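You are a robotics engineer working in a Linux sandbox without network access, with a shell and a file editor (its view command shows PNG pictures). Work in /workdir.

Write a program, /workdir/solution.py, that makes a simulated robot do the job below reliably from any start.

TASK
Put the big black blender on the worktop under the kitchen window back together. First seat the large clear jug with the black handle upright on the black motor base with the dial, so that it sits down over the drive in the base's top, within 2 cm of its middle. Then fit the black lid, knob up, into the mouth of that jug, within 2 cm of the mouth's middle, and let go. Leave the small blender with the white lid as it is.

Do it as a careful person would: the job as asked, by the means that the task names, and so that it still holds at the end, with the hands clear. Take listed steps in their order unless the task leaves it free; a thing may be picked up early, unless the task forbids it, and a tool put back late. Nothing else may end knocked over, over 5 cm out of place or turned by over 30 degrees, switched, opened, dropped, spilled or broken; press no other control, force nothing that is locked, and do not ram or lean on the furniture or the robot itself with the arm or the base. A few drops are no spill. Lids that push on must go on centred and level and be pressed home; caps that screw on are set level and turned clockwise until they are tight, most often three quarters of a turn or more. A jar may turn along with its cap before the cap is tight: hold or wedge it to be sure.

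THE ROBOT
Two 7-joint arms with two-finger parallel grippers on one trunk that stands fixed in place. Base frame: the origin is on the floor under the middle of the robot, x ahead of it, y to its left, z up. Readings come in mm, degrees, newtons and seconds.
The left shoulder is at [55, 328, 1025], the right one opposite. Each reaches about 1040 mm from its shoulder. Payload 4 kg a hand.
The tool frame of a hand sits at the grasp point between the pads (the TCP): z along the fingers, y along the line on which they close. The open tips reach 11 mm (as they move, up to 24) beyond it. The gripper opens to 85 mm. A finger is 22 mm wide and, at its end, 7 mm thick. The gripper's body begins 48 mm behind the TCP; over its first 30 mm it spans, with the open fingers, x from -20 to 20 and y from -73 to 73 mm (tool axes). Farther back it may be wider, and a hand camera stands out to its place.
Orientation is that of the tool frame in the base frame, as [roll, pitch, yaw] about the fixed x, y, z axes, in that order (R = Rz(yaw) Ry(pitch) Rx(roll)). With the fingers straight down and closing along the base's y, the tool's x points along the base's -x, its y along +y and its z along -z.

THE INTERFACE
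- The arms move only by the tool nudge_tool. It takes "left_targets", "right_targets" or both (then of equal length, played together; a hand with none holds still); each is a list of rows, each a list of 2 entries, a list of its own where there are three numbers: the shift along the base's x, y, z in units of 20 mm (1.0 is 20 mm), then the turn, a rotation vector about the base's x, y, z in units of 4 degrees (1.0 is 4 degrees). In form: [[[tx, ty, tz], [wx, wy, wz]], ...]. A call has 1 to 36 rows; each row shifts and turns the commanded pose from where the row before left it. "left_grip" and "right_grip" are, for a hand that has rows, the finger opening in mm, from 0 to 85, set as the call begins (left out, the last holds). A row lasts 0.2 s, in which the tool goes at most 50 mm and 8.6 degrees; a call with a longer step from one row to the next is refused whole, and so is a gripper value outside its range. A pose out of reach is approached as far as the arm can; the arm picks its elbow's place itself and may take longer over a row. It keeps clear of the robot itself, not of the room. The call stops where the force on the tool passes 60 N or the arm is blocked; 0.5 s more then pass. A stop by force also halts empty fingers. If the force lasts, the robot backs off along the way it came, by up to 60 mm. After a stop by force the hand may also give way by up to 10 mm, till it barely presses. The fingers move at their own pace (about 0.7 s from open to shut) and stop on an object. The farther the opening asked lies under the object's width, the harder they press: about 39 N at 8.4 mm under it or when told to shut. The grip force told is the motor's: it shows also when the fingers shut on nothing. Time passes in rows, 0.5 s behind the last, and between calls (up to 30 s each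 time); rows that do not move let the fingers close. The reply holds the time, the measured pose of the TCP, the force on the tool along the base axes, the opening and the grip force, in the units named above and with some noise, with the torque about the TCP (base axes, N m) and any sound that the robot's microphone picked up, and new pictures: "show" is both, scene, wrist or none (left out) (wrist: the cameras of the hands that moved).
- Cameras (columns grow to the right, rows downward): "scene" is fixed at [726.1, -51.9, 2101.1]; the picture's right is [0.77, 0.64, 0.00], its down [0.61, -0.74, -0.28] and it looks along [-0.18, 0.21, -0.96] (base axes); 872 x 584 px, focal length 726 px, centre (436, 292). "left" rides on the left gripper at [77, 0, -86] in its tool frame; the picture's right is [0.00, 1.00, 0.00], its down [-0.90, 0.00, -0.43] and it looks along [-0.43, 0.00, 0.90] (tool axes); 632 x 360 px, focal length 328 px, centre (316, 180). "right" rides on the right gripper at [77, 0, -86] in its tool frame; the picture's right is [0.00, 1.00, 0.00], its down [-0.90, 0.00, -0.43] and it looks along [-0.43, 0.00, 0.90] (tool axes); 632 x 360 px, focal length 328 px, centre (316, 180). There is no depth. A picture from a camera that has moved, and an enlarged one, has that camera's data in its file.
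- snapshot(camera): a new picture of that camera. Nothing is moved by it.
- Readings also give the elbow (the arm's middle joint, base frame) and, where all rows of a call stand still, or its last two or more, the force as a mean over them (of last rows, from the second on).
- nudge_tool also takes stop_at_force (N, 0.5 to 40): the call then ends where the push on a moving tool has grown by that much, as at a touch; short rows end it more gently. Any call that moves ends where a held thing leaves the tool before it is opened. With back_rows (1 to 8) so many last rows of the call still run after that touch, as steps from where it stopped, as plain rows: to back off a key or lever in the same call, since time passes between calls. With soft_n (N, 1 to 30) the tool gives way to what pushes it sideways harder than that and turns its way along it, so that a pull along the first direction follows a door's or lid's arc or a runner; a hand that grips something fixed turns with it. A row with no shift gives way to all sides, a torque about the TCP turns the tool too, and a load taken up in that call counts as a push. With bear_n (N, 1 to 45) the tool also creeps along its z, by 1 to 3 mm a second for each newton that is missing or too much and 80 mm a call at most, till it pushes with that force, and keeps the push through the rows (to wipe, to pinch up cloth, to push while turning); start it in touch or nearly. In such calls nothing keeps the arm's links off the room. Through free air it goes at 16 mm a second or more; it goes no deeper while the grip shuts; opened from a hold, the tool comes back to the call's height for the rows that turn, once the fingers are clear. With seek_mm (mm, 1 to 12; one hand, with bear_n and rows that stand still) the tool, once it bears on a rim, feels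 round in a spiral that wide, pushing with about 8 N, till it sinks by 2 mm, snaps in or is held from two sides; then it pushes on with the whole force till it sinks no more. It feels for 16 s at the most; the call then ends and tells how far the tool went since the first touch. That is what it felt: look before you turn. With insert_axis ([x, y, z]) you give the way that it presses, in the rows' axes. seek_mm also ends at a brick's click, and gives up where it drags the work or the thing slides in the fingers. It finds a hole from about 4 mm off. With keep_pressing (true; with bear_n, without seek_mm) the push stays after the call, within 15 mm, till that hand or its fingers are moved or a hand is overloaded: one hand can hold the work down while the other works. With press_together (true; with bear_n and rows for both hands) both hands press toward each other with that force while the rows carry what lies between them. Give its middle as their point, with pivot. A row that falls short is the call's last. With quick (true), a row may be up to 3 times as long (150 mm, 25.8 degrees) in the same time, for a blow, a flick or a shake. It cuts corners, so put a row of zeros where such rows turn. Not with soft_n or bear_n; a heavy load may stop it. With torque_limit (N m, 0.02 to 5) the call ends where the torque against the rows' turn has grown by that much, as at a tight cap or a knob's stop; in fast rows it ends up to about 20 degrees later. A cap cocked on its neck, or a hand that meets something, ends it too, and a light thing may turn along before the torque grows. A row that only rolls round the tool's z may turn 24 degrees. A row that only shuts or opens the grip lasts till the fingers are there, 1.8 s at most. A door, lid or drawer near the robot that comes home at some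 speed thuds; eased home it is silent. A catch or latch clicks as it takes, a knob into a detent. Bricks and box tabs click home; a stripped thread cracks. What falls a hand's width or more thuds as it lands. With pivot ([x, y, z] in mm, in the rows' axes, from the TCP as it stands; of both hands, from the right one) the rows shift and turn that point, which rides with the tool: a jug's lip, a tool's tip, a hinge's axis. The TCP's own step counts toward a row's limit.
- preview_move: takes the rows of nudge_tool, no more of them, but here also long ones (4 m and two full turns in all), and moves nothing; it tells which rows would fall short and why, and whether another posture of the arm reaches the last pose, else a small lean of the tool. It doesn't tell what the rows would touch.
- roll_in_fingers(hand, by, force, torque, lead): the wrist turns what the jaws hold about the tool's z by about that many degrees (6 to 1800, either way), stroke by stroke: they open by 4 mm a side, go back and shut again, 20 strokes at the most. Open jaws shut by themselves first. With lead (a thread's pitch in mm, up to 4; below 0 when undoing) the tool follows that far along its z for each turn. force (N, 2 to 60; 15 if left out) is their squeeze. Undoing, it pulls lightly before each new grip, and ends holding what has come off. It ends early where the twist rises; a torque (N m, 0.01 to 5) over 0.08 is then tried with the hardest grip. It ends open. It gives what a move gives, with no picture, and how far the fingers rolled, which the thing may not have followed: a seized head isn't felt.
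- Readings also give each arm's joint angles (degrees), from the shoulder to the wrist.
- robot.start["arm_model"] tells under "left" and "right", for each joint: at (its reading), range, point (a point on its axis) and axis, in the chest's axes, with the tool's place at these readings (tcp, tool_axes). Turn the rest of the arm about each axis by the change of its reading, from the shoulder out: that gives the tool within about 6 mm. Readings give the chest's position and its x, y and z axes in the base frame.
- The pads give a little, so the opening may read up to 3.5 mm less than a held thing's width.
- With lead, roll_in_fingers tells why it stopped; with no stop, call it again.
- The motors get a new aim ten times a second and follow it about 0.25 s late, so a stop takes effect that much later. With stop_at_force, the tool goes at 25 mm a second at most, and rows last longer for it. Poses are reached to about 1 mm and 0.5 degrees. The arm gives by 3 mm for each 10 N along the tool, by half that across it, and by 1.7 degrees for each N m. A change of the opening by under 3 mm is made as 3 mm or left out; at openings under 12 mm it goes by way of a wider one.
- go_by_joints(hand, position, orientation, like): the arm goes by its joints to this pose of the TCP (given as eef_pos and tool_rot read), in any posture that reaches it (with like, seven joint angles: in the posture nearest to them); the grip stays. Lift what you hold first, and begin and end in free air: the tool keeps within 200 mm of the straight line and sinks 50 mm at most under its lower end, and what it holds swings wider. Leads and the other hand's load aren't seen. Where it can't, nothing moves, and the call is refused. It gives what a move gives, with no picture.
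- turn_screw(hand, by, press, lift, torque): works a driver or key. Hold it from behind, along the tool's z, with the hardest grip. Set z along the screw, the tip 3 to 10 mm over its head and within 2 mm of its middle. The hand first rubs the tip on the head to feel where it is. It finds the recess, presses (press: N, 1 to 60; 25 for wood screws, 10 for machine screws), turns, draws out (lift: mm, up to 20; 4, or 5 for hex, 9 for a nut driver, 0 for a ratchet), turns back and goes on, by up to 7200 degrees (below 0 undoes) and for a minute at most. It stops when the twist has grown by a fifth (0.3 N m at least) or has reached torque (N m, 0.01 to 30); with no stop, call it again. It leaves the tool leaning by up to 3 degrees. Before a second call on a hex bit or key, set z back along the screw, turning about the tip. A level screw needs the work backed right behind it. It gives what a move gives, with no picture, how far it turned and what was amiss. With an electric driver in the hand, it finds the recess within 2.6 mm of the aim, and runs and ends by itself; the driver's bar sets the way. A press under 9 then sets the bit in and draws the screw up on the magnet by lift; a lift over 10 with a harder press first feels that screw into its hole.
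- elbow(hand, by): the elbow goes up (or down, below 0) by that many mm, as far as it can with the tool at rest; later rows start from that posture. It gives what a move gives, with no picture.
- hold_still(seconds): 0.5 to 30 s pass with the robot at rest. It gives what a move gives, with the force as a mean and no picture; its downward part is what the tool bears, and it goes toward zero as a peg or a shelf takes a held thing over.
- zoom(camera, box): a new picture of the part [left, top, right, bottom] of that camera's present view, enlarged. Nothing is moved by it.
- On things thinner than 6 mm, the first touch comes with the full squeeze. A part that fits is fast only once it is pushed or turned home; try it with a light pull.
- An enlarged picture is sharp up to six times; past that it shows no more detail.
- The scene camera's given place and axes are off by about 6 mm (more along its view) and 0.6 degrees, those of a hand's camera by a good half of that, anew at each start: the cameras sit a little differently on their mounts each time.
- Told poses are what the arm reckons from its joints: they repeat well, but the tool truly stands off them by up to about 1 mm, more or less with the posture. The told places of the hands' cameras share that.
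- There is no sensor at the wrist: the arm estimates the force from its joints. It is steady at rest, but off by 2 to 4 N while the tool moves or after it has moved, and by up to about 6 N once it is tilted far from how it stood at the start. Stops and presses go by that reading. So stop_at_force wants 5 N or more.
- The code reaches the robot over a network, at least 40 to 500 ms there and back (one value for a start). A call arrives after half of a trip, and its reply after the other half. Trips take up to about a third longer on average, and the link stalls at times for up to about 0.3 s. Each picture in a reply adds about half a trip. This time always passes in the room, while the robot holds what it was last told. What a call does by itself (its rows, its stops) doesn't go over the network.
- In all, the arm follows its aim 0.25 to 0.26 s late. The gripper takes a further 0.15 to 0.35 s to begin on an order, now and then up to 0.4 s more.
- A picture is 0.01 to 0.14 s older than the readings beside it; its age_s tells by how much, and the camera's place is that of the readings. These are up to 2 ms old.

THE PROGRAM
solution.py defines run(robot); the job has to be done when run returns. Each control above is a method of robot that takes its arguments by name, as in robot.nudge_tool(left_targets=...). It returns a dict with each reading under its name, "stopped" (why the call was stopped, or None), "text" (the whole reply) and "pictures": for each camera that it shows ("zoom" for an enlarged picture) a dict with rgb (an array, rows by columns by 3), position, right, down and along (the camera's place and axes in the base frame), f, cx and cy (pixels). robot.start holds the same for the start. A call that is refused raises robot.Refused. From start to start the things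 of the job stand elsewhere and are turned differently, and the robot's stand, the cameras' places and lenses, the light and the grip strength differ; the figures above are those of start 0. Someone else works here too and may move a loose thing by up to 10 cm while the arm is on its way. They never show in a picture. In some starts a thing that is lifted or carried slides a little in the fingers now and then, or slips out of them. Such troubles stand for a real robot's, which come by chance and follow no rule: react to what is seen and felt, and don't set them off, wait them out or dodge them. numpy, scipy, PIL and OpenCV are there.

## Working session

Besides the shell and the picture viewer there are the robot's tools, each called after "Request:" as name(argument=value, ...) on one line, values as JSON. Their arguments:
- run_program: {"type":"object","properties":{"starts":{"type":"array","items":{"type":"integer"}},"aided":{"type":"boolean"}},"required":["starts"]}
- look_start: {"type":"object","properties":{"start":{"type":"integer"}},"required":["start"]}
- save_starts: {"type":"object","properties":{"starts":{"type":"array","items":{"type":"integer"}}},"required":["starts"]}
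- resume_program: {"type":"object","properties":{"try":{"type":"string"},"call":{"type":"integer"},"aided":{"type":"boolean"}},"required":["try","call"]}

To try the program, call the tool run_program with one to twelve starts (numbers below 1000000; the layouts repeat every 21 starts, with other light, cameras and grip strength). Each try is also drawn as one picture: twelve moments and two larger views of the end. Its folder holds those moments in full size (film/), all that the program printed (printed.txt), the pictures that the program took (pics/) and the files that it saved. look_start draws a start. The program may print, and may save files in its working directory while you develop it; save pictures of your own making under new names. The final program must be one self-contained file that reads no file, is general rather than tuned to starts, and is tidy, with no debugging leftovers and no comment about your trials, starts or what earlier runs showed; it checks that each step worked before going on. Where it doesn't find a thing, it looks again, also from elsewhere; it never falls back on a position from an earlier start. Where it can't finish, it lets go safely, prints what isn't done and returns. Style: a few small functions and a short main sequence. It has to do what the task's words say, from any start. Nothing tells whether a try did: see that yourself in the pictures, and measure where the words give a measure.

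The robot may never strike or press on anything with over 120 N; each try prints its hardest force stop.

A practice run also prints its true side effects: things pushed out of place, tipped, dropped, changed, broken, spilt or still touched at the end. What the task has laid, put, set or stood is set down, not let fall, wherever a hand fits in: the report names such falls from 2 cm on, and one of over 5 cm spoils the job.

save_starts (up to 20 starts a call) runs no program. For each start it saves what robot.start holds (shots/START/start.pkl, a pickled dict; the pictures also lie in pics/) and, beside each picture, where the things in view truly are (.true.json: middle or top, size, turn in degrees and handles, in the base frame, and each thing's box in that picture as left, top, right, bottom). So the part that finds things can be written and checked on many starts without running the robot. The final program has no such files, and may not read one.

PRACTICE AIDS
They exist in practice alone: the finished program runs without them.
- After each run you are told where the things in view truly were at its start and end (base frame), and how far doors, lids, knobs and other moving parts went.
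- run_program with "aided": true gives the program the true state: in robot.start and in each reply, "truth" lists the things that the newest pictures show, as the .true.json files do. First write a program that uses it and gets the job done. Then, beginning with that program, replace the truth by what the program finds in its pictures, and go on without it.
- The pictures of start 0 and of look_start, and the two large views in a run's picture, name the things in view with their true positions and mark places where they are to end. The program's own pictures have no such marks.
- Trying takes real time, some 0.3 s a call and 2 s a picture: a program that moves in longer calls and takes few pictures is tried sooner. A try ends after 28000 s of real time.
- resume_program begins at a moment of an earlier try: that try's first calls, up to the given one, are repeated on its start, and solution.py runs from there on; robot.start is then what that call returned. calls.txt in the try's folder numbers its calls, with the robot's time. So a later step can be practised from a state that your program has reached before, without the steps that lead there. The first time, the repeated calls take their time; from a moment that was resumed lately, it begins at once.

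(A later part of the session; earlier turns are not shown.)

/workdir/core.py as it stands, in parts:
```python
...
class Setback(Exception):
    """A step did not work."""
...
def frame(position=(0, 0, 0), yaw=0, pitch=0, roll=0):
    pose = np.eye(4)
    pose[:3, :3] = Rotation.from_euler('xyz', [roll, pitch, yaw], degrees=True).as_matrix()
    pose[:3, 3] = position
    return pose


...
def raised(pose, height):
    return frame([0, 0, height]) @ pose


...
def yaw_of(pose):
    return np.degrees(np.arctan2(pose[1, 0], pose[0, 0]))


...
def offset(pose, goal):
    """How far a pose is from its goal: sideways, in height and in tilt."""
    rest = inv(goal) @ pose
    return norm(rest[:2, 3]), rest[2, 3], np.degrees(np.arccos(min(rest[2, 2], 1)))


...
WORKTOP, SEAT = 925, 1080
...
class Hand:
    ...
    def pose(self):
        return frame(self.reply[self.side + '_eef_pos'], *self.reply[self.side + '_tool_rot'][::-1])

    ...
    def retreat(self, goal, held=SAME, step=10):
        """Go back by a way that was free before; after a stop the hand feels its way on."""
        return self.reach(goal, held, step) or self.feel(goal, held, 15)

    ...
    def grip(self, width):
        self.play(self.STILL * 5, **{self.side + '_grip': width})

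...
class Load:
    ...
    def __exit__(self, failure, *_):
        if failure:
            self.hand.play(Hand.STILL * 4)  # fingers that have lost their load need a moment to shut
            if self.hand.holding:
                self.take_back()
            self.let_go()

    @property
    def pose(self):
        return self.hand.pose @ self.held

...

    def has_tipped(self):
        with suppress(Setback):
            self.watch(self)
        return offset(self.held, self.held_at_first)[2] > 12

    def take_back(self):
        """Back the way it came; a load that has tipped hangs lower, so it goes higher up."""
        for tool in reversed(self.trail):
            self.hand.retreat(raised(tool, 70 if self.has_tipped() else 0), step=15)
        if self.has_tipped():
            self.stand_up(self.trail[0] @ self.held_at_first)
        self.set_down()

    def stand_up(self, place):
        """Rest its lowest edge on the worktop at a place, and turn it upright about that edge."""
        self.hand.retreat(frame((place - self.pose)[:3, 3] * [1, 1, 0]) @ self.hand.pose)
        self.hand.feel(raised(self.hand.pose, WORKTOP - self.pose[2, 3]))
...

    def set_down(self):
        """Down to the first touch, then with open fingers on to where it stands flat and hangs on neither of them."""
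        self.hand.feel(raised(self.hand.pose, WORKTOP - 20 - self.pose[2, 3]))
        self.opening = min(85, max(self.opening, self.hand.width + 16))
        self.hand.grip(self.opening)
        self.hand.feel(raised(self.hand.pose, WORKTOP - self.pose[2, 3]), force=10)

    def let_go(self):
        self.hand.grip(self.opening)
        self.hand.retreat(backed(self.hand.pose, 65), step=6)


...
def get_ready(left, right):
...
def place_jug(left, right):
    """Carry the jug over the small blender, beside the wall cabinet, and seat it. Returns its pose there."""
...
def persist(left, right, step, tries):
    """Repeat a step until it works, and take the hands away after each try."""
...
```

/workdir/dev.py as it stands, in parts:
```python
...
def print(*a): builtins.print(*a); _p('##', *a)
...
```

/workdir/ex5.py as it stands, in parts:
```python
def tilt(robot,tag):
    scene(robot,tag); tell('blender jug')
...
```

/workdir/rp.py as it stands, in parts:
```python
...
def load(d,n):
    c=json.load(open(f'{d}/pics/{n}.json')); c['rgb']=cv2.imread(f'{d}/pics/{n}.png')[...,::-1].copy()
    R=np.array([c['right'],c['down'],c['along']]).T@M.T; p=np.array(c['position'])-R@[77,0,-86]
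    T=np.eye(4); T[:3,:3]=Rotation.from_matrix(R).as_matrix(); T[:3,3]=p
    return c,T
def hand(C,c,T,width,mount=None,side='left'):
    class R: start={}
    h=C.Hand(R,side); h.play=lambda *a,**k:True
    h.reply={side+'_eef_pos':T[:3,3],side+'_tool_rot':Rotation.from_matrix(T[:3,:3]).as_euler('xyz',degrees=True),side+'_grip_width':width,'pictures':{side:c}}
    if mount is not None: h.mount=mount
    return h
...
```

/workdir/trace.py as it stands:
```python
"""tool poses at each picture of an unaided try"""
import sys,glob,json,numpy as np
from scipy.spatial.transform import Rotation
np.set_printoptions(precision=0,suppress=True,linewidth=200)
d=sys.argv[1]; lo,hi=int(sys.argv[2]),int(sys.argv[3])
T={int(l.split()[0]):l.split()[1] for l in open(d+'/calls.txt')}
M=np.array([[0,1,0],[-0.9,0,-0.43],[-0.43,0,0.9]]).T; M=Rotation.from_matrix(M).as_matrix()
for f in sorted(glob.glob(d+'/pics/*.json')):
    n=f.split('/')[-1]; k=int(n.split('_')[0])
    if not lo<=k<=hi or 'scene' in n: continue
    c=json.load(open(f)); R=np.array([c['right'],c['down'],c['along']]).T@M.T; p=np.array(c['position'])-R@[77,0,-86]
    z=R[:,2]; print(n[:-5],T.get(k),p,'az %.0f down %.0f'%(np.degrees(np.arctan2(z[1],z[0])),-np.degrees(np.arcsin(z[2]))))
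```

```bash
cd /workdir && for s in 11 20 9 14; do echo "=== $s"; awk '/loosened/{f=1} f{print} /Trying again: the jug has tipped/{exit}' runs/060_start$s/out.txt | cut -c1-150; done
```

```text
=== 11
## loosened after leg 5 width 22.7
hand 21 sup 0.89 tip 14.8 w23 G24 true [ 773  435 1107] y-96 t15 err [12.6 -6.4 -0.2] y-8.3 t15.3
hand 22 sup 0.86 tip 14.8 w23 G24 true [ 773  435 1107] y-96 t15 err [11.7 -6.4 -0.4] y-7.8 t15.3
m 176 l retreat [ 774  396 1401] [ 11  13  22  85  32 -11  66] E [ 159  317 1434] F [-1  4 -2] w23 
hand 23 sup 0.88 tip 14.8 w23 G24 true [ 774  436 1177] y-95 t14 err [10.2 -6.5  0. ] y-8.1 t14.8
m 181 l retreat [ 773  397 1513] [-29  17 -35  62  41  15  72] E [ 160  392 1429] F [-2  3 -6] w22 
hand 24 sup 0.87 tip 15.2 w22 G24 true [ 774  437 1289] y-95 t14 err [ 8.7 -7.9 -0.5] y-8.5 t15.1
m 188 l retreat [ 499  397 1513] [-157   25 -159   95   28   18   84] E [-107  382 1408] F [-3  3 -4] w22 
hand 25 sup 0.86 tip 15.6 w22 G24 true [ 499  436 1289] y-95 t14 err [ 8.2 -8.5 -0.3] y-8.7 t15.5
m 198 l retreat [ 486    8 1408] [ -89   -9 -152   90   90   68    3] E [  41  264 1440] F [ 0  2 -2] w22 
hand 26 sup 0.84 tip 15.0 w22 G24 true [ 487   45 1183] y-95 t15 err [11.2 -6.5 -0.7] y-8.4 t15.5
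m 204 l retreat [ 485    8 1228] [ -86  -20 -146  112   99   65  -31] E [  33  185 1419] F [-1  3 -5] w22 
hand 27 sup 0.81 tip 14.8 w22 G24 true [ 486   49 1004] y-95 t14 err [10.9 -8.7  0.1] y-9.3 t14.9
m 208 l retreat [ 468   64 1228] [ -84  -13 -145  122  102   69  -34] E [  33  237 1435] F [-3  3 -5] w22 
m 214 l stand_up [ 468   63 1164] [ -86  -22 -145  128  105   68  -49] E [  32  172 1414] F [-1  3 -2] w22 STOP stopped in row 24 (left hand): the for
m 217 l retreat [ 497   10 1139] [ -90  -37 -148  105   85   70  -21] E [  43   76 1360] F [-2  2 -3] w22 
m 218 l set_down [ 497    9 1134] [ -90  -37 -147  105   84   69  -21] E [  43   73 1358] F [-2  3 -2] w22 STOP stopped in row 4 (left hand): the forc
m 222 l set_down [ 496    9 1134] [ -90  -37 -147  106   84   69  -22] E [  42   73 1358] F [-1  2  4] w38 
m 226 l retreat [ 435   -9 1134] [ -84  -36 -152  105   79   77  -20] E [  18   80 1361] F [0 2 2] w38 
## Trying again: the jug has tipped in the fingers.
=== 20
## loosened after leg 5 width 28.0
hand 20 sup 0.88 tip 15.2 w28 G30 true [ 801  337 1110] y-104 t15 err [-4.9 -3.5 -1.4] y0.4 t15.6
hand 21 sup 0.87 tip 15.2 w28 G31 true [ 801  337 1110] y-104 t15 err [-4.6 -3.5 -1.3] y0.3 t15.6
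m 143 l retreat [ 772  298 1402] [ -3  14 -16  84 120  20 -14] E [ 161  341 1433] F [ 0 -2 -7] w28 
hand 22 sup 0.91 tip 15.2 w28 G31 true [ 803  340 1183] y-103 t14 err [-5.  -4.4 -1.9] y0.3 t15.0
m 148 l retreat [ 770  298 1515] [ -6  16 -23  61  62  24  49] E [ 169  348 1431] F [ 0 -2 -6] w28 
hand 23 sup 0.88 tip 15.0 w28 G30 true [ 798  340 1295] y-103 t14 err [-5.3 -3.9 -1.9] y0.5 t14.9
m 154 l retreat [ 497  299 1512] [ -1 -23 -12  95  43  23  58] E [-104  332 1412] F [ 1 -3 -6] w23 
hand 24 sup 0.78 tip 15.8 w23 G32 true [ 520  344 1294] y-100 t14 err [ -1.4 -12.4  -2.3] y-4.4 t16.0
m 161 l retreat [ 506   61 1408] [-47 -31 -67  98  52  19  22] E [ -98  173 1382] F [ 2  0 -5] w20 
hand 25 sup 0.64 tip 15.4 w20 G33 true [ 524  109 1188] y-101 t13 err [ -3.7 -19.4  -7. ] y-8.5 t15.5
m 167 l retreat [ 505   62 1227] [-59 -34 -92 123 118  31 -58] E [ -74  129 1370] F [ 0 -1 -6] w20 
hand 26 sup 0.82 tip 13.3 w20 G33 true [ 519  112 1009] y-101 t12 err [  5.2 -13.7  -2.6] y-8.9 t13.5
m 170 l retreat [ 490  113 1227] [-52 -27 -85 131 126  37 -61] E [ -71  183 1397] F [-1 -2 -6] w20 
m 176 l stand_up [ 490  112 1156] [ -69  -32 -104  138  134   47  -79] E [ -37  119 1376] F [ 1 -2 -5] w20 STOP stopped in row 26 (left hand): the for
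m 179 l retreat [ 517   63 1137] [ -82  -36 -127  118   96   53  -35] E [   8   81 1360] F [ 1 -1 -6] w20 
m 180 l set_down [ 517   62 1132] [ -83  -36 -129  118   96   54  -36] E [  12   80 1360] F [ 2 -1 -4] w20 STOP stopped in row 5 (left hand): the forc
m 183 l set_down [ 517   63 1132] [ -83  -36 -129  118   96   54  -36] E [  12   80 1360] F [ 2 -2  0] w36 
m 188 l retreat [ 452   49 1132] [ -73  -35 -130  120   87   60  -31] E [ -27  100 1366] F [2 2 1] w36 
## Trying again: the jug has tipped in the fingers.
=== 9
## loosened after leg 5 width 27.3
hand 15 sup 0.84 tip 17.3 w27 G22 true [ 785  376 1105] y-106 t17 err [-5.6 -5.5 -1.6] y1.8 t17.6
hand 16 sup 0.84 tip 17.5 w27 G23 true [ 785  376 1105] y-106 t17 err [-4.9 -5.9 -1.3] y1.2 t17.7
m 116 l retreat [ 769  348 1399] [ -4  13  -7  86 144  12 -40] E [ 151  342 1436] F [ 2 -2 -5] w27 
hand 17 sup 0.82 tip 17.0 w27 G23 true [ 788  377 1176] y-106 t16 err [-6.  -4.6 -1.6] y1.7 t17.0
m 121 l retreat [ 768  348 1513] [ 42  18  63  66 128 -17 -44] E [ 165  246 1423] F [ 0 -4 -5] w27 
hand 18 sup 0.84 tip 15.7 w27 G17 true [ 791  385 1293] y-105 t15 err [-3.6 -5.6 -1.7] y0.3 t15.8
m 128 l retreat [ 494  348 1511] [133  28 167  97 116 -34 -26] E [ -66  170 1394] F [ 2 -2 -5] w27 
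hand 19 sup 0.78 tip 16.4 w27 G18 true [ 474  455 1350] y-120 t14 err [ 30.4 -78.9 -62.7] y15.8 t16.2
m 138 l retreat [ 478  -19 1406] [ 97  77 155  88 104 -62 -73] E [  26  -79 1119] F [ 2 -1 -5] w22 
hand 20 sup 0.72 tip 15.8 w22 G20 true [ 482   18 1183] y-96 t15 err [11.8 -7.9  0.5] y-8.4 t15.9
m 144 l retreat [ 480  -19 1226] [ 98 100 151 110  94 -59 -73] E [ 16 -81 945] F [ 2  0 -3] w22 
hand 21 sup 0.80 tip 15.8 w22 G19 true [ 485   16 1003] y-97 t16 err [11.9 -6.6  0.3] y-7.8 t16.1
m 148 l retreat [ 460   38 1226] [ 98 100 156 120  90 -63 -61] E [ 20 -82 947] F [ 2 -3 -5] w22 
m 153 l stand_up [ 460   37 1164] [ 98 110 155 125  87 -64 -65] E [ 24 -63 877] F [ 2 -1 -3] w22 STOP stopped in row 24 (left hand): the force on the 
m 156 l retreat [ 494  -19 1138] [ 98 109 145 101 111 -62 -83] E [ 22 -66 885] F [ 0 -1 -5] w22 
m 158 l set_down [ 494  -20 1133] [ 98 110 146 101 110 -63 -83] E [ 25 -63 879] F [ 0 -2 -4] w22 STOP stopped in row 4 (left hand): the force on the t
m 160 l set_down [ 494  -20 1133] [ 98 110 146 101 110 -63 -83] E [ 25 -64 879] F [ 2 -5  2] w38 
m 165 l retreat [ 433  -39 1134] [ 97 114 159 100 111 -77 -83] E [ 30 -53 852] F [ 1 -2  1] w38 
## Trying again: the jug has tipped in the fingers.
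=== 14
## loosened after leg 5 width 27.6
hand 15 sup 0.88 tip 18.9 w28 G28 true [ 787  321 1105] y-107 t18 err [-5.2 -2.7 -0.7] y1.2 t19.2
hand 16 sup 0.88 tip 18.9 w28 G28 true [ 787  321 1105] y-107 t18 err [-4.9 -2.4 -0.6] y1.2 t19.2
m 125 l retreat [ 769  299 1401] [ 18  13  13  85 126  13 -27] E [ 151  306 1435] F [-1 -3 -5] w28 
hand 17 sup 0.86 tip 19.0 w28 G28 true [ 790  323 1175] y-108 t18 err [-7.4 -3.2 -1.1] y1.5 t18.7
m 132 l retreat [ 769  299 1514] [ 7 14 -1 62 45 18 59] E [ 159  323 1434] F [ 1 -1 -8] w30 
hand 18 sup 0.83 tip 32.7 w30 G29 true [ 765  274 1288] y-108 t32 err [-2.6 -4.   0.9] y-0.5 t32.7
m 141 l retreat [ 494  298 1511] [ 14 -23  -4  95  54  28  50] E [ -97  376 1412] F [ 2 -2 -6] w30 
hand 19 sup 0.82 tip 31.1 w30 G28 true [ 490  274 1286] y-108 t32 err [-0.5 -1.1 -0.7] y0.5 t31.1
m 151 l retreat [ 477 -163 1406] [ 56  39 -53  55 123 102  20] E [ 213  120 1356] F [ 0 -3 -6] w30 
hand 20 sup 0.74 tip 31.6 w30 G29 true [ 477 -188 1181] y-107 t32 err [ 1.1 -1.2 -0.6] y-1.3 t31.6
m 157 l retreat [ 478 -162 1226] [ 57  42 -38  80 112 102 -10] E [ 218  100 1340] F [ 0 -2 -7] w30 
hand 21 sup 0.84 tip 32.0 w30 G29 true [ 475 -187 1001] y-107 t32 err [-0.2 -1.7 -0. ] y-0.8 t32.0
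m 163 l retreat [ 476  -50 1226] [ 46  30 -42 102 107 100 -21] E [ 207  186 1392] F [ 1 -2 -5] w30 
m 168 l stand_up [ 476  -50 1180] [ 50  33 -37 106 107 101 -29] E [ 211  161 1379] F [ 0 -1 -4] w30 STOP stopped in row 19 (left hand): the force on t
m 172 l retreat [ 486 -174 1135] [ 73  57 -10  65 100 104  13] E [ 169   -4 1256] F [ 0 -1 -6] w30 
m 174 l set_down [ 486 -174 1130] [ 73  57  -9  65 100 104  13] E [ 169   -6 1254] F [ 1 -2 -4] w30 STOP stopped in row 5 (left hand): the force on th
m 177 l set_down [ 486 -174 1130] [ 73  57  -9  65 100 104  13] E [ 169   -6 1253] F [ 1 -3  0] w45 
m 182 l retreat [ 429 -194 1121] [ 82  59  -2  63  92 105  13] E [ 116  -25 1244] F [ 3 -2  0] w45 
!! left hand out of reach, approached as far as the arm can: row 11 (row 11: the arm would meet the other arm; short by 4.0 mm and 0.0 degrees)
## Trying again: the jug has tipped in the fingers.
```

```bash
cd /workdir && cat > ex28.py <<'EOF'


# fixture: loosen the fingers after the n-th leg of the jug's way; then fail once at the seat; then fail twice with the lid
_AT = [2, 3, 4]
_watch = watch_handle
def watch_handle(load):
    if _AT and len(load.trail) == _AT[0] and not hasattr(load, 'done'):
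        load.done = _AT.pop(0); load.hand.grip(33); load.hand.grip(0); print('loosened after leg', load.done, 'width', load.hand.width)
    _watch(load)
_SEAT = [1]
_cj = centre_jug
def centre_jug(right, load, goal):
    _cj(right, load, goal)
    if _SEAT: _SEAT.pop(); raise Setback('forced at the seat')
_PH = [1]
_ph = press_home
def press_home(load, mouth):
    if _PH: _PH.pop(); raise Setback('forced at the mouth')
    _ph(load, mouth)
EOF
cat core.py dev.py ex28.py > solution.py && python3 -c "import ast;ast.parse(open('solution.py').read())"
```

```text
(no output)
```

Request:
run_program(starts=[1,6,16], aided=true)

```text
start 1: the program ran to its end; ended at 971 s after 444 calls; force stops 0; side effects: none; picture: runs/061_start1/film.png
truly, at the start (base frame, mm): blender jug middle [564.0, 248.0, 1043.0], turned -90.0 degrees; jug blender base top [780.0, 475.0, 1080.0], turned -90.0 degrees; blender lid middle [591.0, 467.0, 946.0], turned -6.0 degrees; jug blender jug mouth top [564.0, 275.0, 1152.0], turned -90.0 degrees; jug blender paddle middle [564.0, 275.0, 943.0], turned to 0.0 degrees (shut 0.0, open 360.0); blender cup middle [710.0, 300.0, 1138.0], turned -90.0 degrees; dishwasher tablet middle [351.0, 622.0, 937.0], turned 1.0 degrees; cup lid middle [710.0, 300.0, 1213.0], turned -90.0 degrees; dishwasher tablet dish middle [368.0, 636.0, 935.0], turned 0.0 degrees; personal blender middle [710.0, 300.0, 1004.0], turned -90.0 degrees; jug blender speed dial middle [678.0, 475.0, 985.0], turned to 0.0 degrees (shut 0.0, open 120.0); paper towel roll middle [720.0, -550.0, 1073.0], turned -90.0 degrees; air fryer heat dial middle [657.0, 5.0, 1189.0], turned to 0.0 degrees (shut 0.0, open 210.0); paper towel stand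 middle [720.0, -550.0, 1082.0], turned -90.0 degrees; jug blender middle [780.0, 475.0, 1006.0], turned -90.0 degrees
truly, at the end (base frame, mm): blender jug middle [781.0, 449.0, 1198.0], turned -89.0 degrees; jug blender base top [780.0, 475.0, 1080.0], turned -90.0 degrees; blender lid middle [777.0, 474.0, 1328.0], turned 3.0 degrees; jug blender jug mouth top [781.0, 477.0, 1307.0], turned -89.0 degrees; cup lid middle [710.0, 300.0, 1213.0], turned -90.0 degrees; blender cup middle [710.0, 300.0, 1138.0], turned -90.0 degrees
truly, parts that move: jug blender paddle turns from 0 (shut) to 360 (open) degrees: 0 at the start, 0 to 4.9 on the way, 4.3 at the end; jug blender speed dial turns from 0 (shut) to 120 (open) degrees: 0 at the start, 0 to 0 on the way, 0 at the end; air fryer heat dial turns from 0 (shut) to 210 (open) degrees: 0 at the start, 0 to 0 on the way, 0 at the end; air fryer left start button slides from 0 (shut) to 2 (open) mm: -0 at the start, -0 to -0 on the way, -0 at the end; personal blender paddle turns from 0 (shut) to 360 (open) degrees: 0 at the start, 0 to 0 on the way, 0 at the end; personal blender mix button slides from 0 (shut) to 2 (open) mm: -0 at the start, -0 to -0 on the way, -0 at the end; air fryer left basket slides from 0 (shut) to 200 (open) mm: 0 at the start, 0 to 0 on the way, 0 at the end; air fryer right basket slides from 0 (shut) to 200 (open) mm: 0 at the start, 0 to 0 on the way, 0 at the end
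loosened after leg 2 width 28.8
Trying again: the jug has tipped in the fingers.
loosened after leg 3 width 28.8
Trying again: the jug has tipped in the fingers.
loosened after leg 4 width 27.2
Trying again: the jug has tipped in the fingers.
Trying again: forced at the seat.
Trying again: forced at the mouth.
Trying again: the left hand stopped in row 5 (left hand): the held thing left the tool; the commanded pose is now the measured one.
The jug is seated on its base and the lid is in its mouth.

start 6: the program ran to its end; ended at 395 s after 170 calls; force stops 1, the hardest at 67 N; side effects: blender jug tipped; blender jug was dropped, not set down; picture: runs/061_start6/film.png
truly, at the start (base frame, mm): blender jug middle [567.0, -89.0, 1043.0], turned -90.0 degrees; jug blender base top [830.0, 425.0, 1080.0], turned -90.0 degrees; blender lid middle [566.0, 214.0, 946.0], turned -118.0 degrees; jug blender jug mouth top [567.0, -62.0, 1152.0], turned -90.0 degrees; dishwasher tablet middle [401.0, 572.0, 937.0], turned 1.0 degrees; dishwasher tablet dish middle [418.0, 586.0, 935.0], turned 0.0 degrees; air fryer right start button middle [714.0, -170.0, 1189.0], slid to -0.0 (shut 0.0, open 2.0); jug blender paddle middle [567.0, -62.0, 943.0], turned to 0.0 degrees (shut 0.0, open 360.0); jug blender speed dial middle [728.0, 425.0, 985.0], turned to 0.0 degrees (shut 0.0, open 120.0); blender cup middle [760.0, 250.0, 1138.0], turned -90.0 degrees; cup lid middle [760.0, 250.0, 1213.0], turned -90.0 degrees; personal blender middle [760.0, 250.0, 1004.0], turned -90.0 degrees; air fryer left start button middle [714.0, 80.0, 1189.0], slid to -0.0 (shut 0.0, open 2.0); strawberry middle [626.0, 644.0, 944.0], turned -88.0 degrees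; air fryer heat dial middle [707.0, -45.0, 1189.0], turned to 0.0 degrees (shut 0.0, open 210.0)
truly, at the end (base frame, mm): blender jug middle [383.0, 384.0, 89.0], turned -110.0 degrees; jug blender base top [830.0, 425.0, 1080.0], turned -90.0 degrees; blender lid middle [566.0, 214.0, 946.0], turned -118.0 degrees; dishwasher tablet middle [401.0, 572.0, 937.0], turned 1.0 degrees
truly, parts that move: air fryer right start button slides from 0 (shut) to 2 (open) mm: -0 at the start, -0 to -0 on the way, -0 at the end; jug blender paddle turns from 0 (shut) to 360 (open) degrees: 0 at the start, 0 to 10.3 on the way, 10 at the end; jug blender speed dial turns from 0 (shut) to 120 (open) degrees: 0 at the start, 0 to 0 on the way, 0 at the end; air fryer left start button slides from 0 (shut) to 2 (open) mm: -0 at the start, -0 to -0 on the way, -0 at the end; air fryer heat dial turns from 0 (shut) to 210 (open) degrees: 0 at the start, 0 to 0 on the way, 0 at the end; air fryer right basket slides from 0 (shut) to 200 (open) mm: 0 at the start, 0 to 0 on the way, 0 at the end; air fryer left basket slides from 0 (shut) to 200 (open) mm: 0 at the start, 0 to 0 on the way, 0 at the end; kitchen top drawer slides from 0 (shut) to 390 (open) mm: 0 at the start, 0 to 0 on the way, 0 at the end
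Trying again: the jug is not where it was expected.
loosened after leg 2 width 29.5
Trying again: the jug has tipped in the fingers.
Trying again: the jug is not to be seen.
Trying again: the jug is not to be seen.
Trying again: the jug is not to be seen.
Trying again: the jug is not to be seen.
Trying again: the jug is not to be seen.
Not done: the jug is not on its base and the lid is not on the jug (the jug is not to be seen).

start 16: the program ran to its end; ended at 560 s after 245 calls; force stops 0; side effects: blender jug tipped; blender jug on the floor; blender jug was dropped, not set down; picture: runs/061_start16/film.png
truly, at the start (base frame, mm): blender jug middle [546.0, -105.0, 1043.0], turned -90.0 degrees; jug blender base top [780.0, 425.0, 1080.0], turned -90.0 degrees; blender lid middle [605.0, 440.0, 946.0], turned 92.0 degrees; jug blender jug mouth top [546.0, -78.0, 1152.0], turned -90.0 degrees; dishwasher tablet middle [351.0, 572.0, 937.0], turned 1.0 degrees; dishwasher tablet dish middle [368.0, 586.0, 935.0], turned 0.0 degrees; air fryer right start button middle [664.0, -170.0, 1189.0], slid to -0.0 (shut 0.0, open 2.0); blender cup middle [710.0, 250.0, 1138.0], turned -90.0 degrees; jug blender speed dial middle [678.0, 425.0, 985.0], turned to 0.0 degrees (shut 0.0, open 120.0); cup lid middle [710.0, 250.0, 1213.0], turned -90.0 degrees; jug blender paddle middle [546.0, -78.0, 943.0], turned to 0.0 degrees (shut 0.0, open 360.0); personal blender middle [710.0, 250.0, 1004.0], turned -90.0 degrees; air fryer left start button middle [664.0, 80.0, 1189.0], slid to -0.0 (shut 0.0, open 2.0); air fryer heat dial middle [657.0, -45.0, 1189.0], turned to 0.0 degrees (shut 0.0, open 210.0); strawberry middle [576.0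, 644.0, 944.0], turned -88.0 degrees; strawberry middle [617.0, 643.0, 944.0], turned -93.0 degrees
truly, at the end (base frame, mm): 
truly, parts that move: air fryer right start button slides from 0 (shut) to 2 (open) mm: -0 at the start, -0 to -0 on the way, -0 at the end; jug blender speed dial turns from 0 (shut) to 120 (open) degrees: 0 at the start, 0 to 0 on the way, 0 at the end; jug blender paddle turns from 0 (shut) to 360 (open) degrees: 0 at the start, -0.2 to 4.7 on the way, 4.7 at the end; air fryer left start button slides from 0 (shut) to 2 (open) mm: -0 at the start, -0 to -0 on the way, -0 at the end; air fryer heat dial turns from 0 (shut) to 210 (open) degrees: 0 at the start, 0 to 0 on the way, 0 at the end; air fryer right basket slides from 0 (shut) to 200 (open) mm: 0 at the start, 0 to 0 on the way, 0 at the end; air fryer left basket slides from 0 (shut) to 200 (open) mm: 0 at the start, 0 to 0 on the way, 0 at the end; kitchen top drawer slides from 0 (shut) to 390 (open) mm: 0 at the start, 0 to 0 on the way, 0 at the end
Trying again: the jug is not where it was expected.
loosened after leg 2 width 30.1
Trying again: the jug has tipped in the fingers.
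loosened after leg 3 width 30.1
Trying again: the jug has tipped in the fingers.
loosened after leg 4 width 29.4
Trying again: the jug has tipped in the fingers.
Trying again: the jug is not to be seen.
Trying again: the jug is not to be seen.
Trying again: the jug is not to be seen.
Not done: the jug is not on its base and the lid is not on the jug (the jug is not to be seen).
```

```bash
cd /workdir && echo "=== 6"; awk '/loosened/{f=1} f{print} /Trying again: the jug has tipped/{exit}' runs/061_start6/out.txt | cut -c1-170; echo "=== 16"; awk '/loosened after leg 4/{f=1} f{print} f&&/Trying again: the jug has tipped/{exit}' runs/061_start16/out.txt | cut -c1-170; echo; grep -n "^hand\|^##" runs/061_start16/out.txt | cut -c1-130 | head -40
```

```text
=== 6
## loosened after leg 2 width 29.5
hand 16 sup 0.78 tip 30.4 w30 G26 true [ 640 -132 1112] y-103 t30 err [ 1.  -4.5  2.8] y-3.2 t30.6
hand 17 sup 0.79 tip 30.4 w30 G27 true [ 640 -132 1113] y-104 t30 err [ 0.4 -4.   2.7] y-2.9 t30.5
m 122 l retreat [ 621 -115 1409] [62 34  0 52 90 69 16] E [ 174  128 1376] F [ 1  1 -6] w30 
hand 18 sup 0.76 tip 30.3 w30 G27 true [ 639 -134 1184] y-103 t30 err [ 1.4 -3.3  2.5] y-3.1 t30.8
m 129 l retreat [ 605 -104 1297] [63 33  0 73 97 72 -8] E [ 168  129 1378] F [-5  5 -2] w28 STOP stopped in row 13 (left hand): the force on the tool passed its limit at 
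m 131 l retreat [ 606 -103 1297] [63 33  0 74 97 72 -8] E [ 168  128 1378] F [-2  4 -4] w28 STOP stopped in row 7 (left hand): the force on the tool changed by as much as
hand 19 sup 0.81 tip 28.6 w28 G19 true [ 659  -94 1086] y-95 t31 err [11.7 -5.1  1.6] y-7.3 t30.8
m 136 l retreat [ 550  -34 1296] [ 65  22   0  92  99  75 -16] E [ 130  190 1416] F [ 2  3 -5] w24 
m 146 l stand_up [ 550  -34 1175] [ 66  31   0 103 104  79 -37] E [ 156  133 1384] F [ 2  2 -2] w24 STOP stopped in row 7 (left hand): the force on the tool changed by as
m 149 l retreat [ 640 -120 1132] [60 51 -3 53 80 81 24] E [ 227   47 1288] F [-1  1  3] w24 
m 150 l set_down [ 640 -119 1131] [60 52 -3 53 80 81 25] E [ 228   47 1287] F [2 3 2] w24 STOP stopped in row 4 (left hand): the force on the tool changed by as much as w
m 155 l set_down [ 639 -118 1126] [60 51 -3 54 79 80 23] E [ 228   49 1289] F [-2  1  6] w40 
m 159 l retreat [ 583 -141 1139] [66 50 -3 55 78 85 22] E [ 197   39 1296] F [ 4  4 -4] w40 
## Trying again: the jug has tipped in the fingers.
=== 16
## loosened after leg 4 width 29.4
hand 48 sup 0.83 tip 30.7 w29 G30 true [ 832  277 1216] y-108 t30 err [-4.6 -4.5 -1.4] y1.9 t31.0
hand 49 sup 0.84 tip 30.7 w29 G31 true [ 832  276 1217] y-108 t30 err [-3.9 -3.7 -1.6] y1.6 t31.0
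m 352 l retreat [ 818  297 1512] [ -1  22 -15  52  53  22  58] E [ 216  339 1416] F [ 0 -2 -6] w29 
hand 50 sup 0.82 tip 30.7 w29 G30 true [ 832  280 1285] y-108 t30 err [-2.5 -5.4 -1.1] y-0.0 t30.2
m 360 l retreat [ 542  297 1512] [  4 -17  -9  92  50  22  52] E [ -62  343 1427] F [ 1 -1 -6] w29 
hand 51 sup 0.80 tip 29.2 w29 G30 true [ 556  278 1287] y-108 t30 err [-1.4 -0.7 -1.3] y1.9 t29.0
m 370 l retreat [ 518 -105 1407] [ 27  26 -65  80 116  83  10] E [ 224  255 1405] F [ 1 -1 -6] w29 
hand 52 sup 0.76 tip 29.8 w29 G30 true [ 529 -129 1182] y-122 t30 err [ 0.7 -3.2 -1.7] y0.1 t30.0
m 375 l retreat [ 517 -106 1226] [ 30  37 -60 102 125  94 -16] E [ 279  211 1364] F [ 1 -2 -5] w29 
hand 53 sup 0.79 tip 32.1 w29 G30 true [ 527 -126 1001] y-121 t30 err [-8.8 -7.9 -0.6] y0.2 t31.9
m 381 l retreat [ 522    0 1234] [  9  25 -67 119 124  84 -25] E [ 234  311 1408] F [-11 -11   6] w31 
m 383 l stand_up [ 521    0 1232] [ 11  26 -66 119 125  86 -25] E [ 236  306 1407] F [ 0 -2 -7] w32 STOP stopped in row 4 (left hand): the force on the tool changed by as
m 386 l retreat [ 512 -129 1135] [ 56  48 -30  91 115 102   3] E [ 239   79 1312] F [ 1 -2 -4] w32 
m 388 l set_down [ 512 -129 1131] [ 56  48 -29  92 115 102   3] E [ 239   77 1310] F [ 0 -1 -6] w32 STOP stopped in row 4 (left hand): the force on the tool changed by as
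m 395 l set_down [ 512 -129 1132] [ 56  48 -29  92 115 103   2] E [ 239   76 1309] F [-1 -5  3] w33 
m 399 l retreat [ 451 -132 1132] [ 68  45 -19  95 106 103  -2] E [ 175   55 1322] F [ 4 -1 13] w34 
## Trying again: the jug has tipped in the fingers.

15:## Trying again: the jug is not where it was expected.
41:hand 15 sup 0.97 tip 2.2 w19 G35 true [527 -16 942] y-91 t2 err [-0.1 -2.5 -1.4] y-0.9 t2.2
43:## loosened after leg 2 width 30.1
44:hand 16 sup 0.79 tip 28.8 w30 G30 true [ 534 -115 1110] y-109 t30 err [ 3.4 -1.9 -1.2] y-1.2 t28.8
45:hand 17 sup 0.79 tip 28.9 w30 G30 true [ 534 -115 1110] y-109 t30 err [ 3.  -2.1 -1.2] y-0.9 t28.9
47:hand 18 sup 0.78 tip 28.8 w30 G30 true [ 536 -116 1180] y-109 t30 err [ 1.3 -1.6 -1.5] y-0.5 t28.8
49:hand 19 sup 0.76 tip 31.8 w30 G30 true [ 535 -115 1000] y-108 t30 err [-10.6  -8.1  -0.9] y2.2 t31.6
56:## Trying again: the jug has tipped in the fingers.
82:hand 29 sup 0.94 tip 2.1 w19 G34 true [537 -10 942] y-96 t2 err [ 0.7 -2.7 -1.6] y-0.9 t2.3
84:hand 30 sup 0.78 tip 1.9 w19 G35 true [ 537  -10 1122] y-96 t2 err [ 3.5 -1.4 -0.7] y-1.8 t1.9
86:## loosened after leg 3 width 30.1
87:hand 31 sup 0.86 tip 29.6 w30 G30 true [ 549  280 1215] y-107 t30 err [-4.  -3.8 -1.5] y2.3 t29.8
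88:hand 32 sup 0.85 tip 29.6 w30 G29 true [ 549  280 1215] y-107 t30 err [-3.7 -3.6 -1.3] y2.2 t29.8
90:hand 33 sup 0.80 tip 28.0 w30 G30 true [ 552  281 1287] y-108 t29 err [ 1.3 -0.3 -2.2] y1.9 t27.9
92:hand 34 sup 0.75 tip 27.9 w30 G29 true [ 540 -107 1178] y-114 t29 err [ 3.1 -1.1 -2.2] y0.3 t27.6
94:hand 35 sup 0.73 tip 31.0 w30 G30 true [ 539 -108 1001] y-114 t29 err [-7.  -7.6 -1. ] y0.6 t30.8
101:## Trying again: the jug has tipped in the fingers.
127:hand 45 sup 0.94 tip 2.0 w19 G34 true [533 -26 942] y-104 t2 err [ 2.2 -2.9 -1.8] y-1.5 t2.2
129:hand 46 sup 0.84 tip 2.2 w19 G34 true [ 533  -27 1122] y-104 t3 err [ 2.6 -2.3 -0.8] y-1.7 t2.3
131:hand 47 sup 0.89 tip 2.7 w20 G34 true [ 540  378 1228] y-91 t2 err [-1.2 -3.  -1.3] y-0.5 t2.6
135:## loosened after leg 4 width 29.4
136:hand 48 sup 0.83 tip 30.7 w29 G30 true [ 832  277 1216] y-108 t30 err [-4.6 -4.5 -1.4] y1.9 t31.0
137:hand 49 sup 0.84 tip 30.7 w29 G31 true [ 832  276 1217] y-108 t30 err [-3.9 -3.7 -1.6] y1.6 t31.0
139:hand 50 sup 0.82 tip 30.7 w29 G30 true [ 832  280 1285] y-108 t30 err [-2.5 -5.4 -1.1] y-0.0 t30.2
141:hand 51 sup 0.80 tip 29.2 w29 G30 true [ 556  278 1287] y-108 t30 err [-1.4 -0.7 -1.3] y1.9 t29.0
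143:hand 52 sup 0.76 tip 29.8 w29 G30 true [ 529 -129 1182] y-122 t30 err [ 0.7 -3.2 -1.7] y0.1 t30.0
145:hand 53 sup 0.79 tip 32.1 w29 G30 true [ 527 -126 1001] y-121 t30 err [-8.8 -7.9 -0.6] y0.2 t31.9
152:## Trying again: the jug has tipped in the fingers.
172:## Trying again: the jug is not to be seen.
189:## Trying again: the jug is not to be seen.
206:## Trying again: the jug is not to be seen.
227:## Not done: the jug is not on its base and the lid is not on the jug (the jug is not to be seen).
```

```bash
cd /workdir && echo "=== 6"; sed -n '28,62p' runs/061_start6/out.txt | cut -c1-190; echo "=== 16";  sed -n '145,160p' runs/061_start16/out.txt | cut -c1-190; ls runs/061_start6/ runs/061_start6/pics | head -60; python3 trace.py runs/061_start6 60 90 | cut -c1-200
```

```text
=== 6
m 80 l close_in [ 497 -139 1198] [70 36 -8 69 79 86  0] E [ 149   99 1365] F [1 4 3] w36 
see 9 close_in jug sup 0.84 true [613 -27 925] y-87 t0 err [ 0.9 -0.4  0.2] y-0.3 t0.2
m 85 l close_in [ 522 -133 1157] [ 70  39  -5  78  86  81 -12] E [ 157   86 1354] F [1 3 1] w36 
see 10 close_in jug sup 0.90 true [613 -27 925] y-87 t0 err [ 0.8 -0.6  0.4] y-0.3 t0.2
m 89 l close_in [ 547 -125 1143] [ 69  41  -2  83  93  79 -21] E [ 165   77 1344] F [0 2 3] w36 
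see 11 close_in jug sup 0.85 true [613 -27 925] y-87 t0 err [ 0.8 -0.6  0.7] y-0.4 t0.3
m 93 l close_in [ 574 -120 1138] [ 67  43   1  86 100  78 -28] E [ 176   66 1331] F [0 2 1] w36 
see 12 close_in jug sup 0.88 true [613 -27 925] y-87 t0 err [ 0.8 -0.7  0.9] y-0.5 t0.3
m 96 l close_in [ 600 -117 1137] [ 65  44   1  84 101  76 -28] E [ 188   66 1327] F [ 0  1 -1] w36 
see 13 close_in jug sup 0.81 true [613 -27 925] y-87 t0 err [ 0.6 -0.8  0.9] y-0.5 t0.2
m 99 l close_in [ 622 -115 1138] [ 63  45   2  83 103  74 -28] E [ 198   67 1323] F [1 4 1] w36 
see 14 close_in jug sup 0.85 true [613 -27 925] y-87 t0 err [ 0.  -1.2  1.1] y-0.8 t0.2
m 104 l lift [ 621 -114 1158] [ 63  43   2  82 102  73 -26] E [ 195   75 1332] F [ 1  2 -5] w19 
m 104 l lift [ 621 -114 1157] [ 63  43   2  82 102  73 -26] E [ 195   75 1331] F [ 0  4 -5] w19 
hand 15 sup 0.93 tip 2.2 w19 G32 true [615 -36 943] y-88 t3 err [ 0.8 -1.   1. ] y-0.6 t2.4
m 109 l carry_jug [ 621 -115 1338] [62 34  0 64 94 69  2] E [ 173  126 1375] F [ 1  3 -7] w19 
## loosened after leg 2 width 29.5
hand 16 sup 0.78 tip 30.4 w30 G26 true [ 640 -132 1112] y-103 t30 err [ 1.  -4.5  2.8] y-3.2 t30.6
hand 17 sup 0.79 tip 30.4 w30 G27 true [ 640 -132 1113] y-104 t30 err [ 0.4 -4.   2.7] y-2.9 t30.5
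m 122 l retreat [ 621 -115 1409] [62 34  0 52 90 69 16] E [ 174  128 1376] F [ 1  1 -6] w30 
hand 18 sup 0.76 tip 30.3 w30 G27 true [ 639 -134 1184] y-103 t30 err [ 1.4 -3.3  2.5] y-3.1 t30.8
m 129 l retreat [ 605 -104 1297] [63 33  0 73 97 72 -8] E [ 168  129 1378] F [-5  5 -2] w28 STOP stopped in row 13 (left hand): the force on the tool passed its limit at 67 N (the reading
m 131 l retreat [ 606 -103 1297] [63 33  0 74 97 72 -8] E [ 168  128 1378] F [-2  4 -4] w28 STOP stopped in row 7 (left hand): the force on the tool changed by as much as was asked; the c
hand 19 sup 0.81 tip 28.6 w28 G19 true [ 659  -94 1086] y-95 t31 err [11.7 -5.1  1.6] y-7.3 t30.8
m 136 l retreat [ 550  -34 1296] [ 65  22   0  92  99  75 -16] E [ 130  190 1416] F [ 2  3 -5] w24 
m 146 l stand_up [ 550  -34 1175] [ 66  31   0 103 104  79 -37] E [ 156  133 1384] F [ 2  2 -2] w24 STOP stopped in row 7 (left hand): the force on the tool changed by as much as was asked; 
m 149 l retreat [ 640 -120 1132] [60 51 -3 53 80 81 24] E [ 227   47 1288] F [-1  1  3] w24 
m 150 l set_down [ 640 -119 1131] [60 52 -3 53 80 81 25] E [ 228   47 1287] F [2 3 2] w24 STOP stopped in row 4 (left hand): the force on the tool changed by as much as was asked; the c
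m 155 l set_down [ 639 -118 1126] [60 51 -3 54 79 80 23] E [ 228   49 1289] F [-2  1  6] w40 
m 159 l retreat [ 583 -141 1139] [66 50 -3 55 78 85 22] E [ 197   39 1296] F [ 4  4 -4] w40 
## Trying again: the jug has tipped in the fingers.
m 161 l retreat [ 543 -157 1150] [70 50 -3 53 78 90 23] E [ 176   32 1299] F [ 2  2 -2] w40 
m 163 l withdraw [ 542 -157 1297] [71 50 -1 25 77 96 50] E [ 171   27 1294] F [ 2  3 -6] w40 
m 168 l withdraw [ 330  382 1332] [ 56 -45   6 102  46  80 -39] E [-101  582 1321] F [ 2  2 -5] w84 
m 172 l withdraw [ 330  380 1329] [  3 -40  10 102   0  60   8] E [-208  350 1348] F [ 1  2 -5] w84 
=== 16
hand 53 sup 0.79 tip 32.1 w29 G30 true [ 527 -126 1001] y-121 t30 err [-8.8 -7.9 -0.6] y0.2 t31.9
m 381 l retreat [ 522    0 1234] [  9  25 -67 119 124  84 -25] E [ 234  311 1408] F [-11 -11   6] w31 
m 383 l stand_up [ 521    0 1232] [ 11  26 -66 119 125  86 -25] E [ 236  306 1407] F [ 0 -2 -7] w32 STOP stopped in row 4 (left hand): the force on the tool changed by as much as was asked; 
m 386 l retreat [ 512 -129 1135] [ 56  48 -30  91 115 102   3] E [ 239   79 1312] F [ 1 -2 -4] w32 
m 388 l set_down [ 512 -129 1131] [ 56  48 -29  92 115 102   3] E [ 239   77 1310] F [ 0 -1 -6] w32 STOP stopped in row 4 (left hand): the force on the tool changed by as much as was asked; 
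m 395 l set_down [ 512 -129 1132] [ 56  48 -29  92 115 103   2] E [ 239   76 1309] F [-1 -5  3] w33 
m 399 l retreat [ 451 -132 1132] [ 68  45 -19  95 106 103  -2] E [ 175   55 1322] F [ 4 -1 13] w34 
## Trying again: the jug has tipped in the fingers.
m 401 l retreat [ 403 -138 1117] [ 78  45 -12  95  98 102  -5] E [ 127   41 1323] F [ 0 -1 -2] w48 
m 403 l withdraw [ 403 -138 1299] [ 78  30 -12  82  99  98  22] E [ 109  125 1389] F [ 1 -2 -5] w49 
m 408 l withdraw [ 329  380 1330] [ 68 -46   5 102  53  89 -46] E [ -47  611 1319] F [-1 -2 -6] w85 
m 412 l withdraw [ 330  380 1329] [  3 -40   9 102   0  60   8] E [-208  350 1348] F [ 0  1 -6] w85 
m 413 r park [ 281 -480 1280] [  5 -51  30 113  -4  53  29] E [-265 -363 1291] F [-1  2  3] w85 
m 414 r park [ 281 -480 1280] [  5 -51  30 113  -4  53  29] E [-265 -363 1291] F [-1  2  3] w85 
m 414 l find [ 330  381 1330] [  4 -40  10 102   0  60   8] E [-210  352 1346] F [ 0  1 -6] w85 
see 54 search motor base sup 0.88 true [ 780  425 1080] y-90 t0 err [-1.4 -0.4 -0. ] y-0.2 t0.0
runs/061_start6/:
calls.txt
film
film.png
log.pkl
out.txt
pics
printed.txt
solution.py

runs/061_start6/pics:
000_left.json
000_left.png
000_right.json
000_right.png
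000_scene.json
000_scene.png
002_left.json
002_left.png
007_right.json
007_right.png
012_left.json
012_left.png
015_left.json
015_left.png
020_left.json
020_left.png
022_left.json
022_left.png
033_left.json
033_left.png
036_left.json
036_left.png
042_left.json
042_left.png
044_left.json
044_left.png
047_left.json
047_left.png
049_left.json
049_left.png
052_left.json
052_left.png
054_left.json
054_left.png
057_left.json
057_left.png
062_left.json
062_left.png
067_left.json
067_left.png
070_left.json
070_left.png
072_left.json
072_left.png
076_left.json
076_left.png
098_left.json
098_left.png
100_left.json
062_left 145.6 [ 620. -114. 1158.] az 7 down -1
067_left 156.3 [ 621. -114. 1338.] az 7 down -1
070_left 162.7 [ 621. -114. 1338.] az 7 down -1
072_left 171.5 [ 621. -114. 1409.] az 7 down -2
076_left 174.9 [ 606. -103. 1298.] az 8 down -2
```

View /workdir/runs/061_start6/film.png

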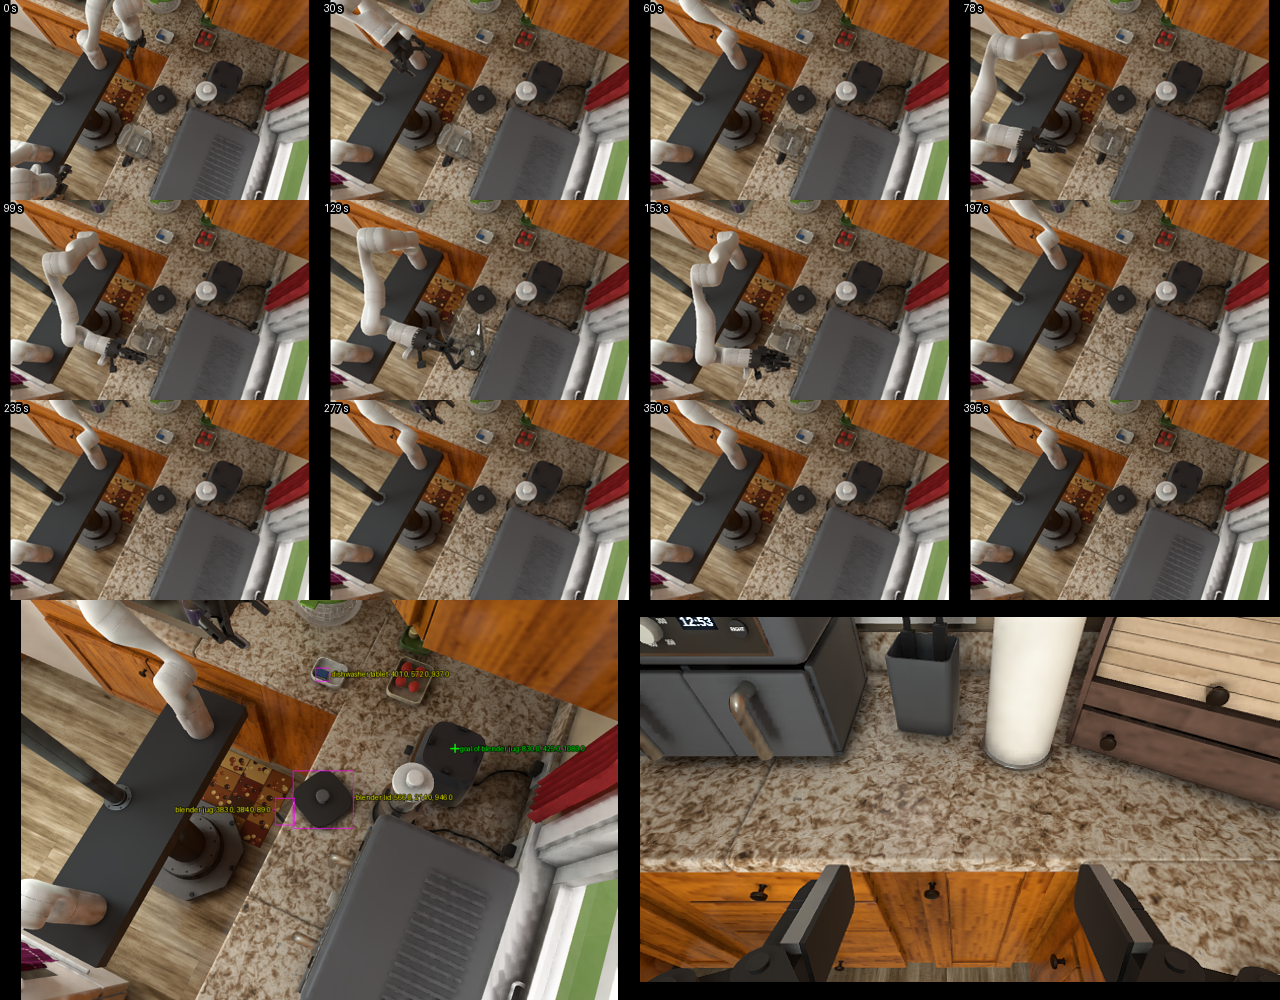

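```bash
cd /workdir && python3 - <<'EOF'
s = open('core.py').read()
old = s[s.index("    def has_tipped(self):"):s.index("    def set_down(self):")]
new = '''    def has_tipped(self):
        with suppress(Setback):
            self.watch(self)
        return offset(self.held, self.held_at_first)[2] > 12

    def take_back(self):
        """Back the way it came. What has tipped hangs lower: it goes higher up, and is righted on its way down."""
        for tool in self.trail[:0:-1]:
            self.hand.retreat(raised(tool, 70 if self.has_tipped() else 0), step=15)
        for tool in self.trail[:1]:
            for share in (1, 1, 0.5, 0.5, 0.2, 0.5):
                self.has_tipped()
                self.hand.retreat(frame([*(tool @ self.held_at_first)[:2, 3], WORKTOP], yaw_of(tool @ self.held_at_first)), self.held)
        self.set_down()

'''
print(old)
EOF
grep -n "trail" core.py
```

```text
    def has_tipped(self):
        with suppress(Setback):
            self.watch(self)
        return offset(self.held, self.held_at_first)[2] > 12

    def take_back(self):
        """Back the way it came; a load that has tipped hangs lower, so it goes higher up."""
        for tool in reversed(self.trail):
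            self.hand.retreat(raised(tool, 70 if self.has_tipped() else 0), step=15)
        if self.has_tipped():
            self.stand_up(self.trail[0] @ self.held_at_first)
        self.set_down()

    def stand_up(self, place):
        """Rest its lowest edge on the worktop at a place, and turn it upright about that edge."""
        self.hand.retreat(frame((place - self.pose)[:3, 3] * [1, 1, 0]) @ self.hand.pose)
        self.hand.feel(raised(self.hand.pose, WORKTOP - self.pose[2, 3]))
        self.hand.retreat(frame([*self.pose[:2, 3], WORKTOP + 5], yaw_of(place)), self.held)


365:        self.hand, self.watch, self.opening, self.trail = hand, watch, hand.width, []
403:        self.trail.append(self.hand.pose)
413:        for tool in reversed(self.trail):
416:            self.stand_up(self.trail[0] @ self.held_at_first)
```

```bash
cd /workdir && python3 - <<'EOF'
s = open('core.py').read()
old = s[s.index("    def has_tipped(self):"):s.index("    def set_down(self):")]
new = '''    def tilt(self):
        """A fresh look at how far it has tipped in the fingers."""
        with suppress(Setback):
            self.watch(self)
        return offset(self.held, self.held_at_first)[2]

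    def take_back(self):
        """Back the way it came. What has tipped hangs lower: it goes higher up, and is righted before it comes down."""
        for tool in self.trail[:0:-1]:
            self.hand.retreat(raised(tool, 70 if self.tilt() > 12 else 0), step=15)
        place = raised(self.trail[0] @ self.held_at_first, -10)
        height = self.pose[2, 3] - place[2, 3]
        for share in (1, 1, 0.5, 0.2, 0, 0):
            self.tilt()
            self.hand.retreat(raised(place, share * height), self.held)

'''
s = s.replace(old, new)
s = s.replace('''            if self.hand.holding:
                self.take_back()
            self.let_go()
''', '''            if self.hand.holding:
                if self.trail:
                    self.take_back()
                self.set_down()
            self.let_go()
''')
open('core.py', 'w').write(s)
EOF
cat > ex29.py <<'EOF'


# fixture: loosen the fingers for a moment after the n-th leg of the jug's way, once for each n
_AT = [2, 4, 5]
_watch = watch_handle
def watch_handle(load):
    if _AT and len(load.trail) == _AT[0] and not hasattr(load, 'done'):
        load.done = _AT.pop(0); load.hand.grip(33); load.hand.grip(0); print('loosened after leg', load.done, 'width', load.hand.width)
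    _watch(load)
def _job(robot):
    left, right = Hand(robot, 'left'), Hand(robot, 'right')
    get_ready(left, right)
    persist(left, right, lambda: place_jug(left, right), 7)
_run = _job
EOF
cat core.py dev.py ex29.py > solution.py && python3 -c "import ast;ast.parse(open('solution.py').read())"
```

```text
(no output)
```

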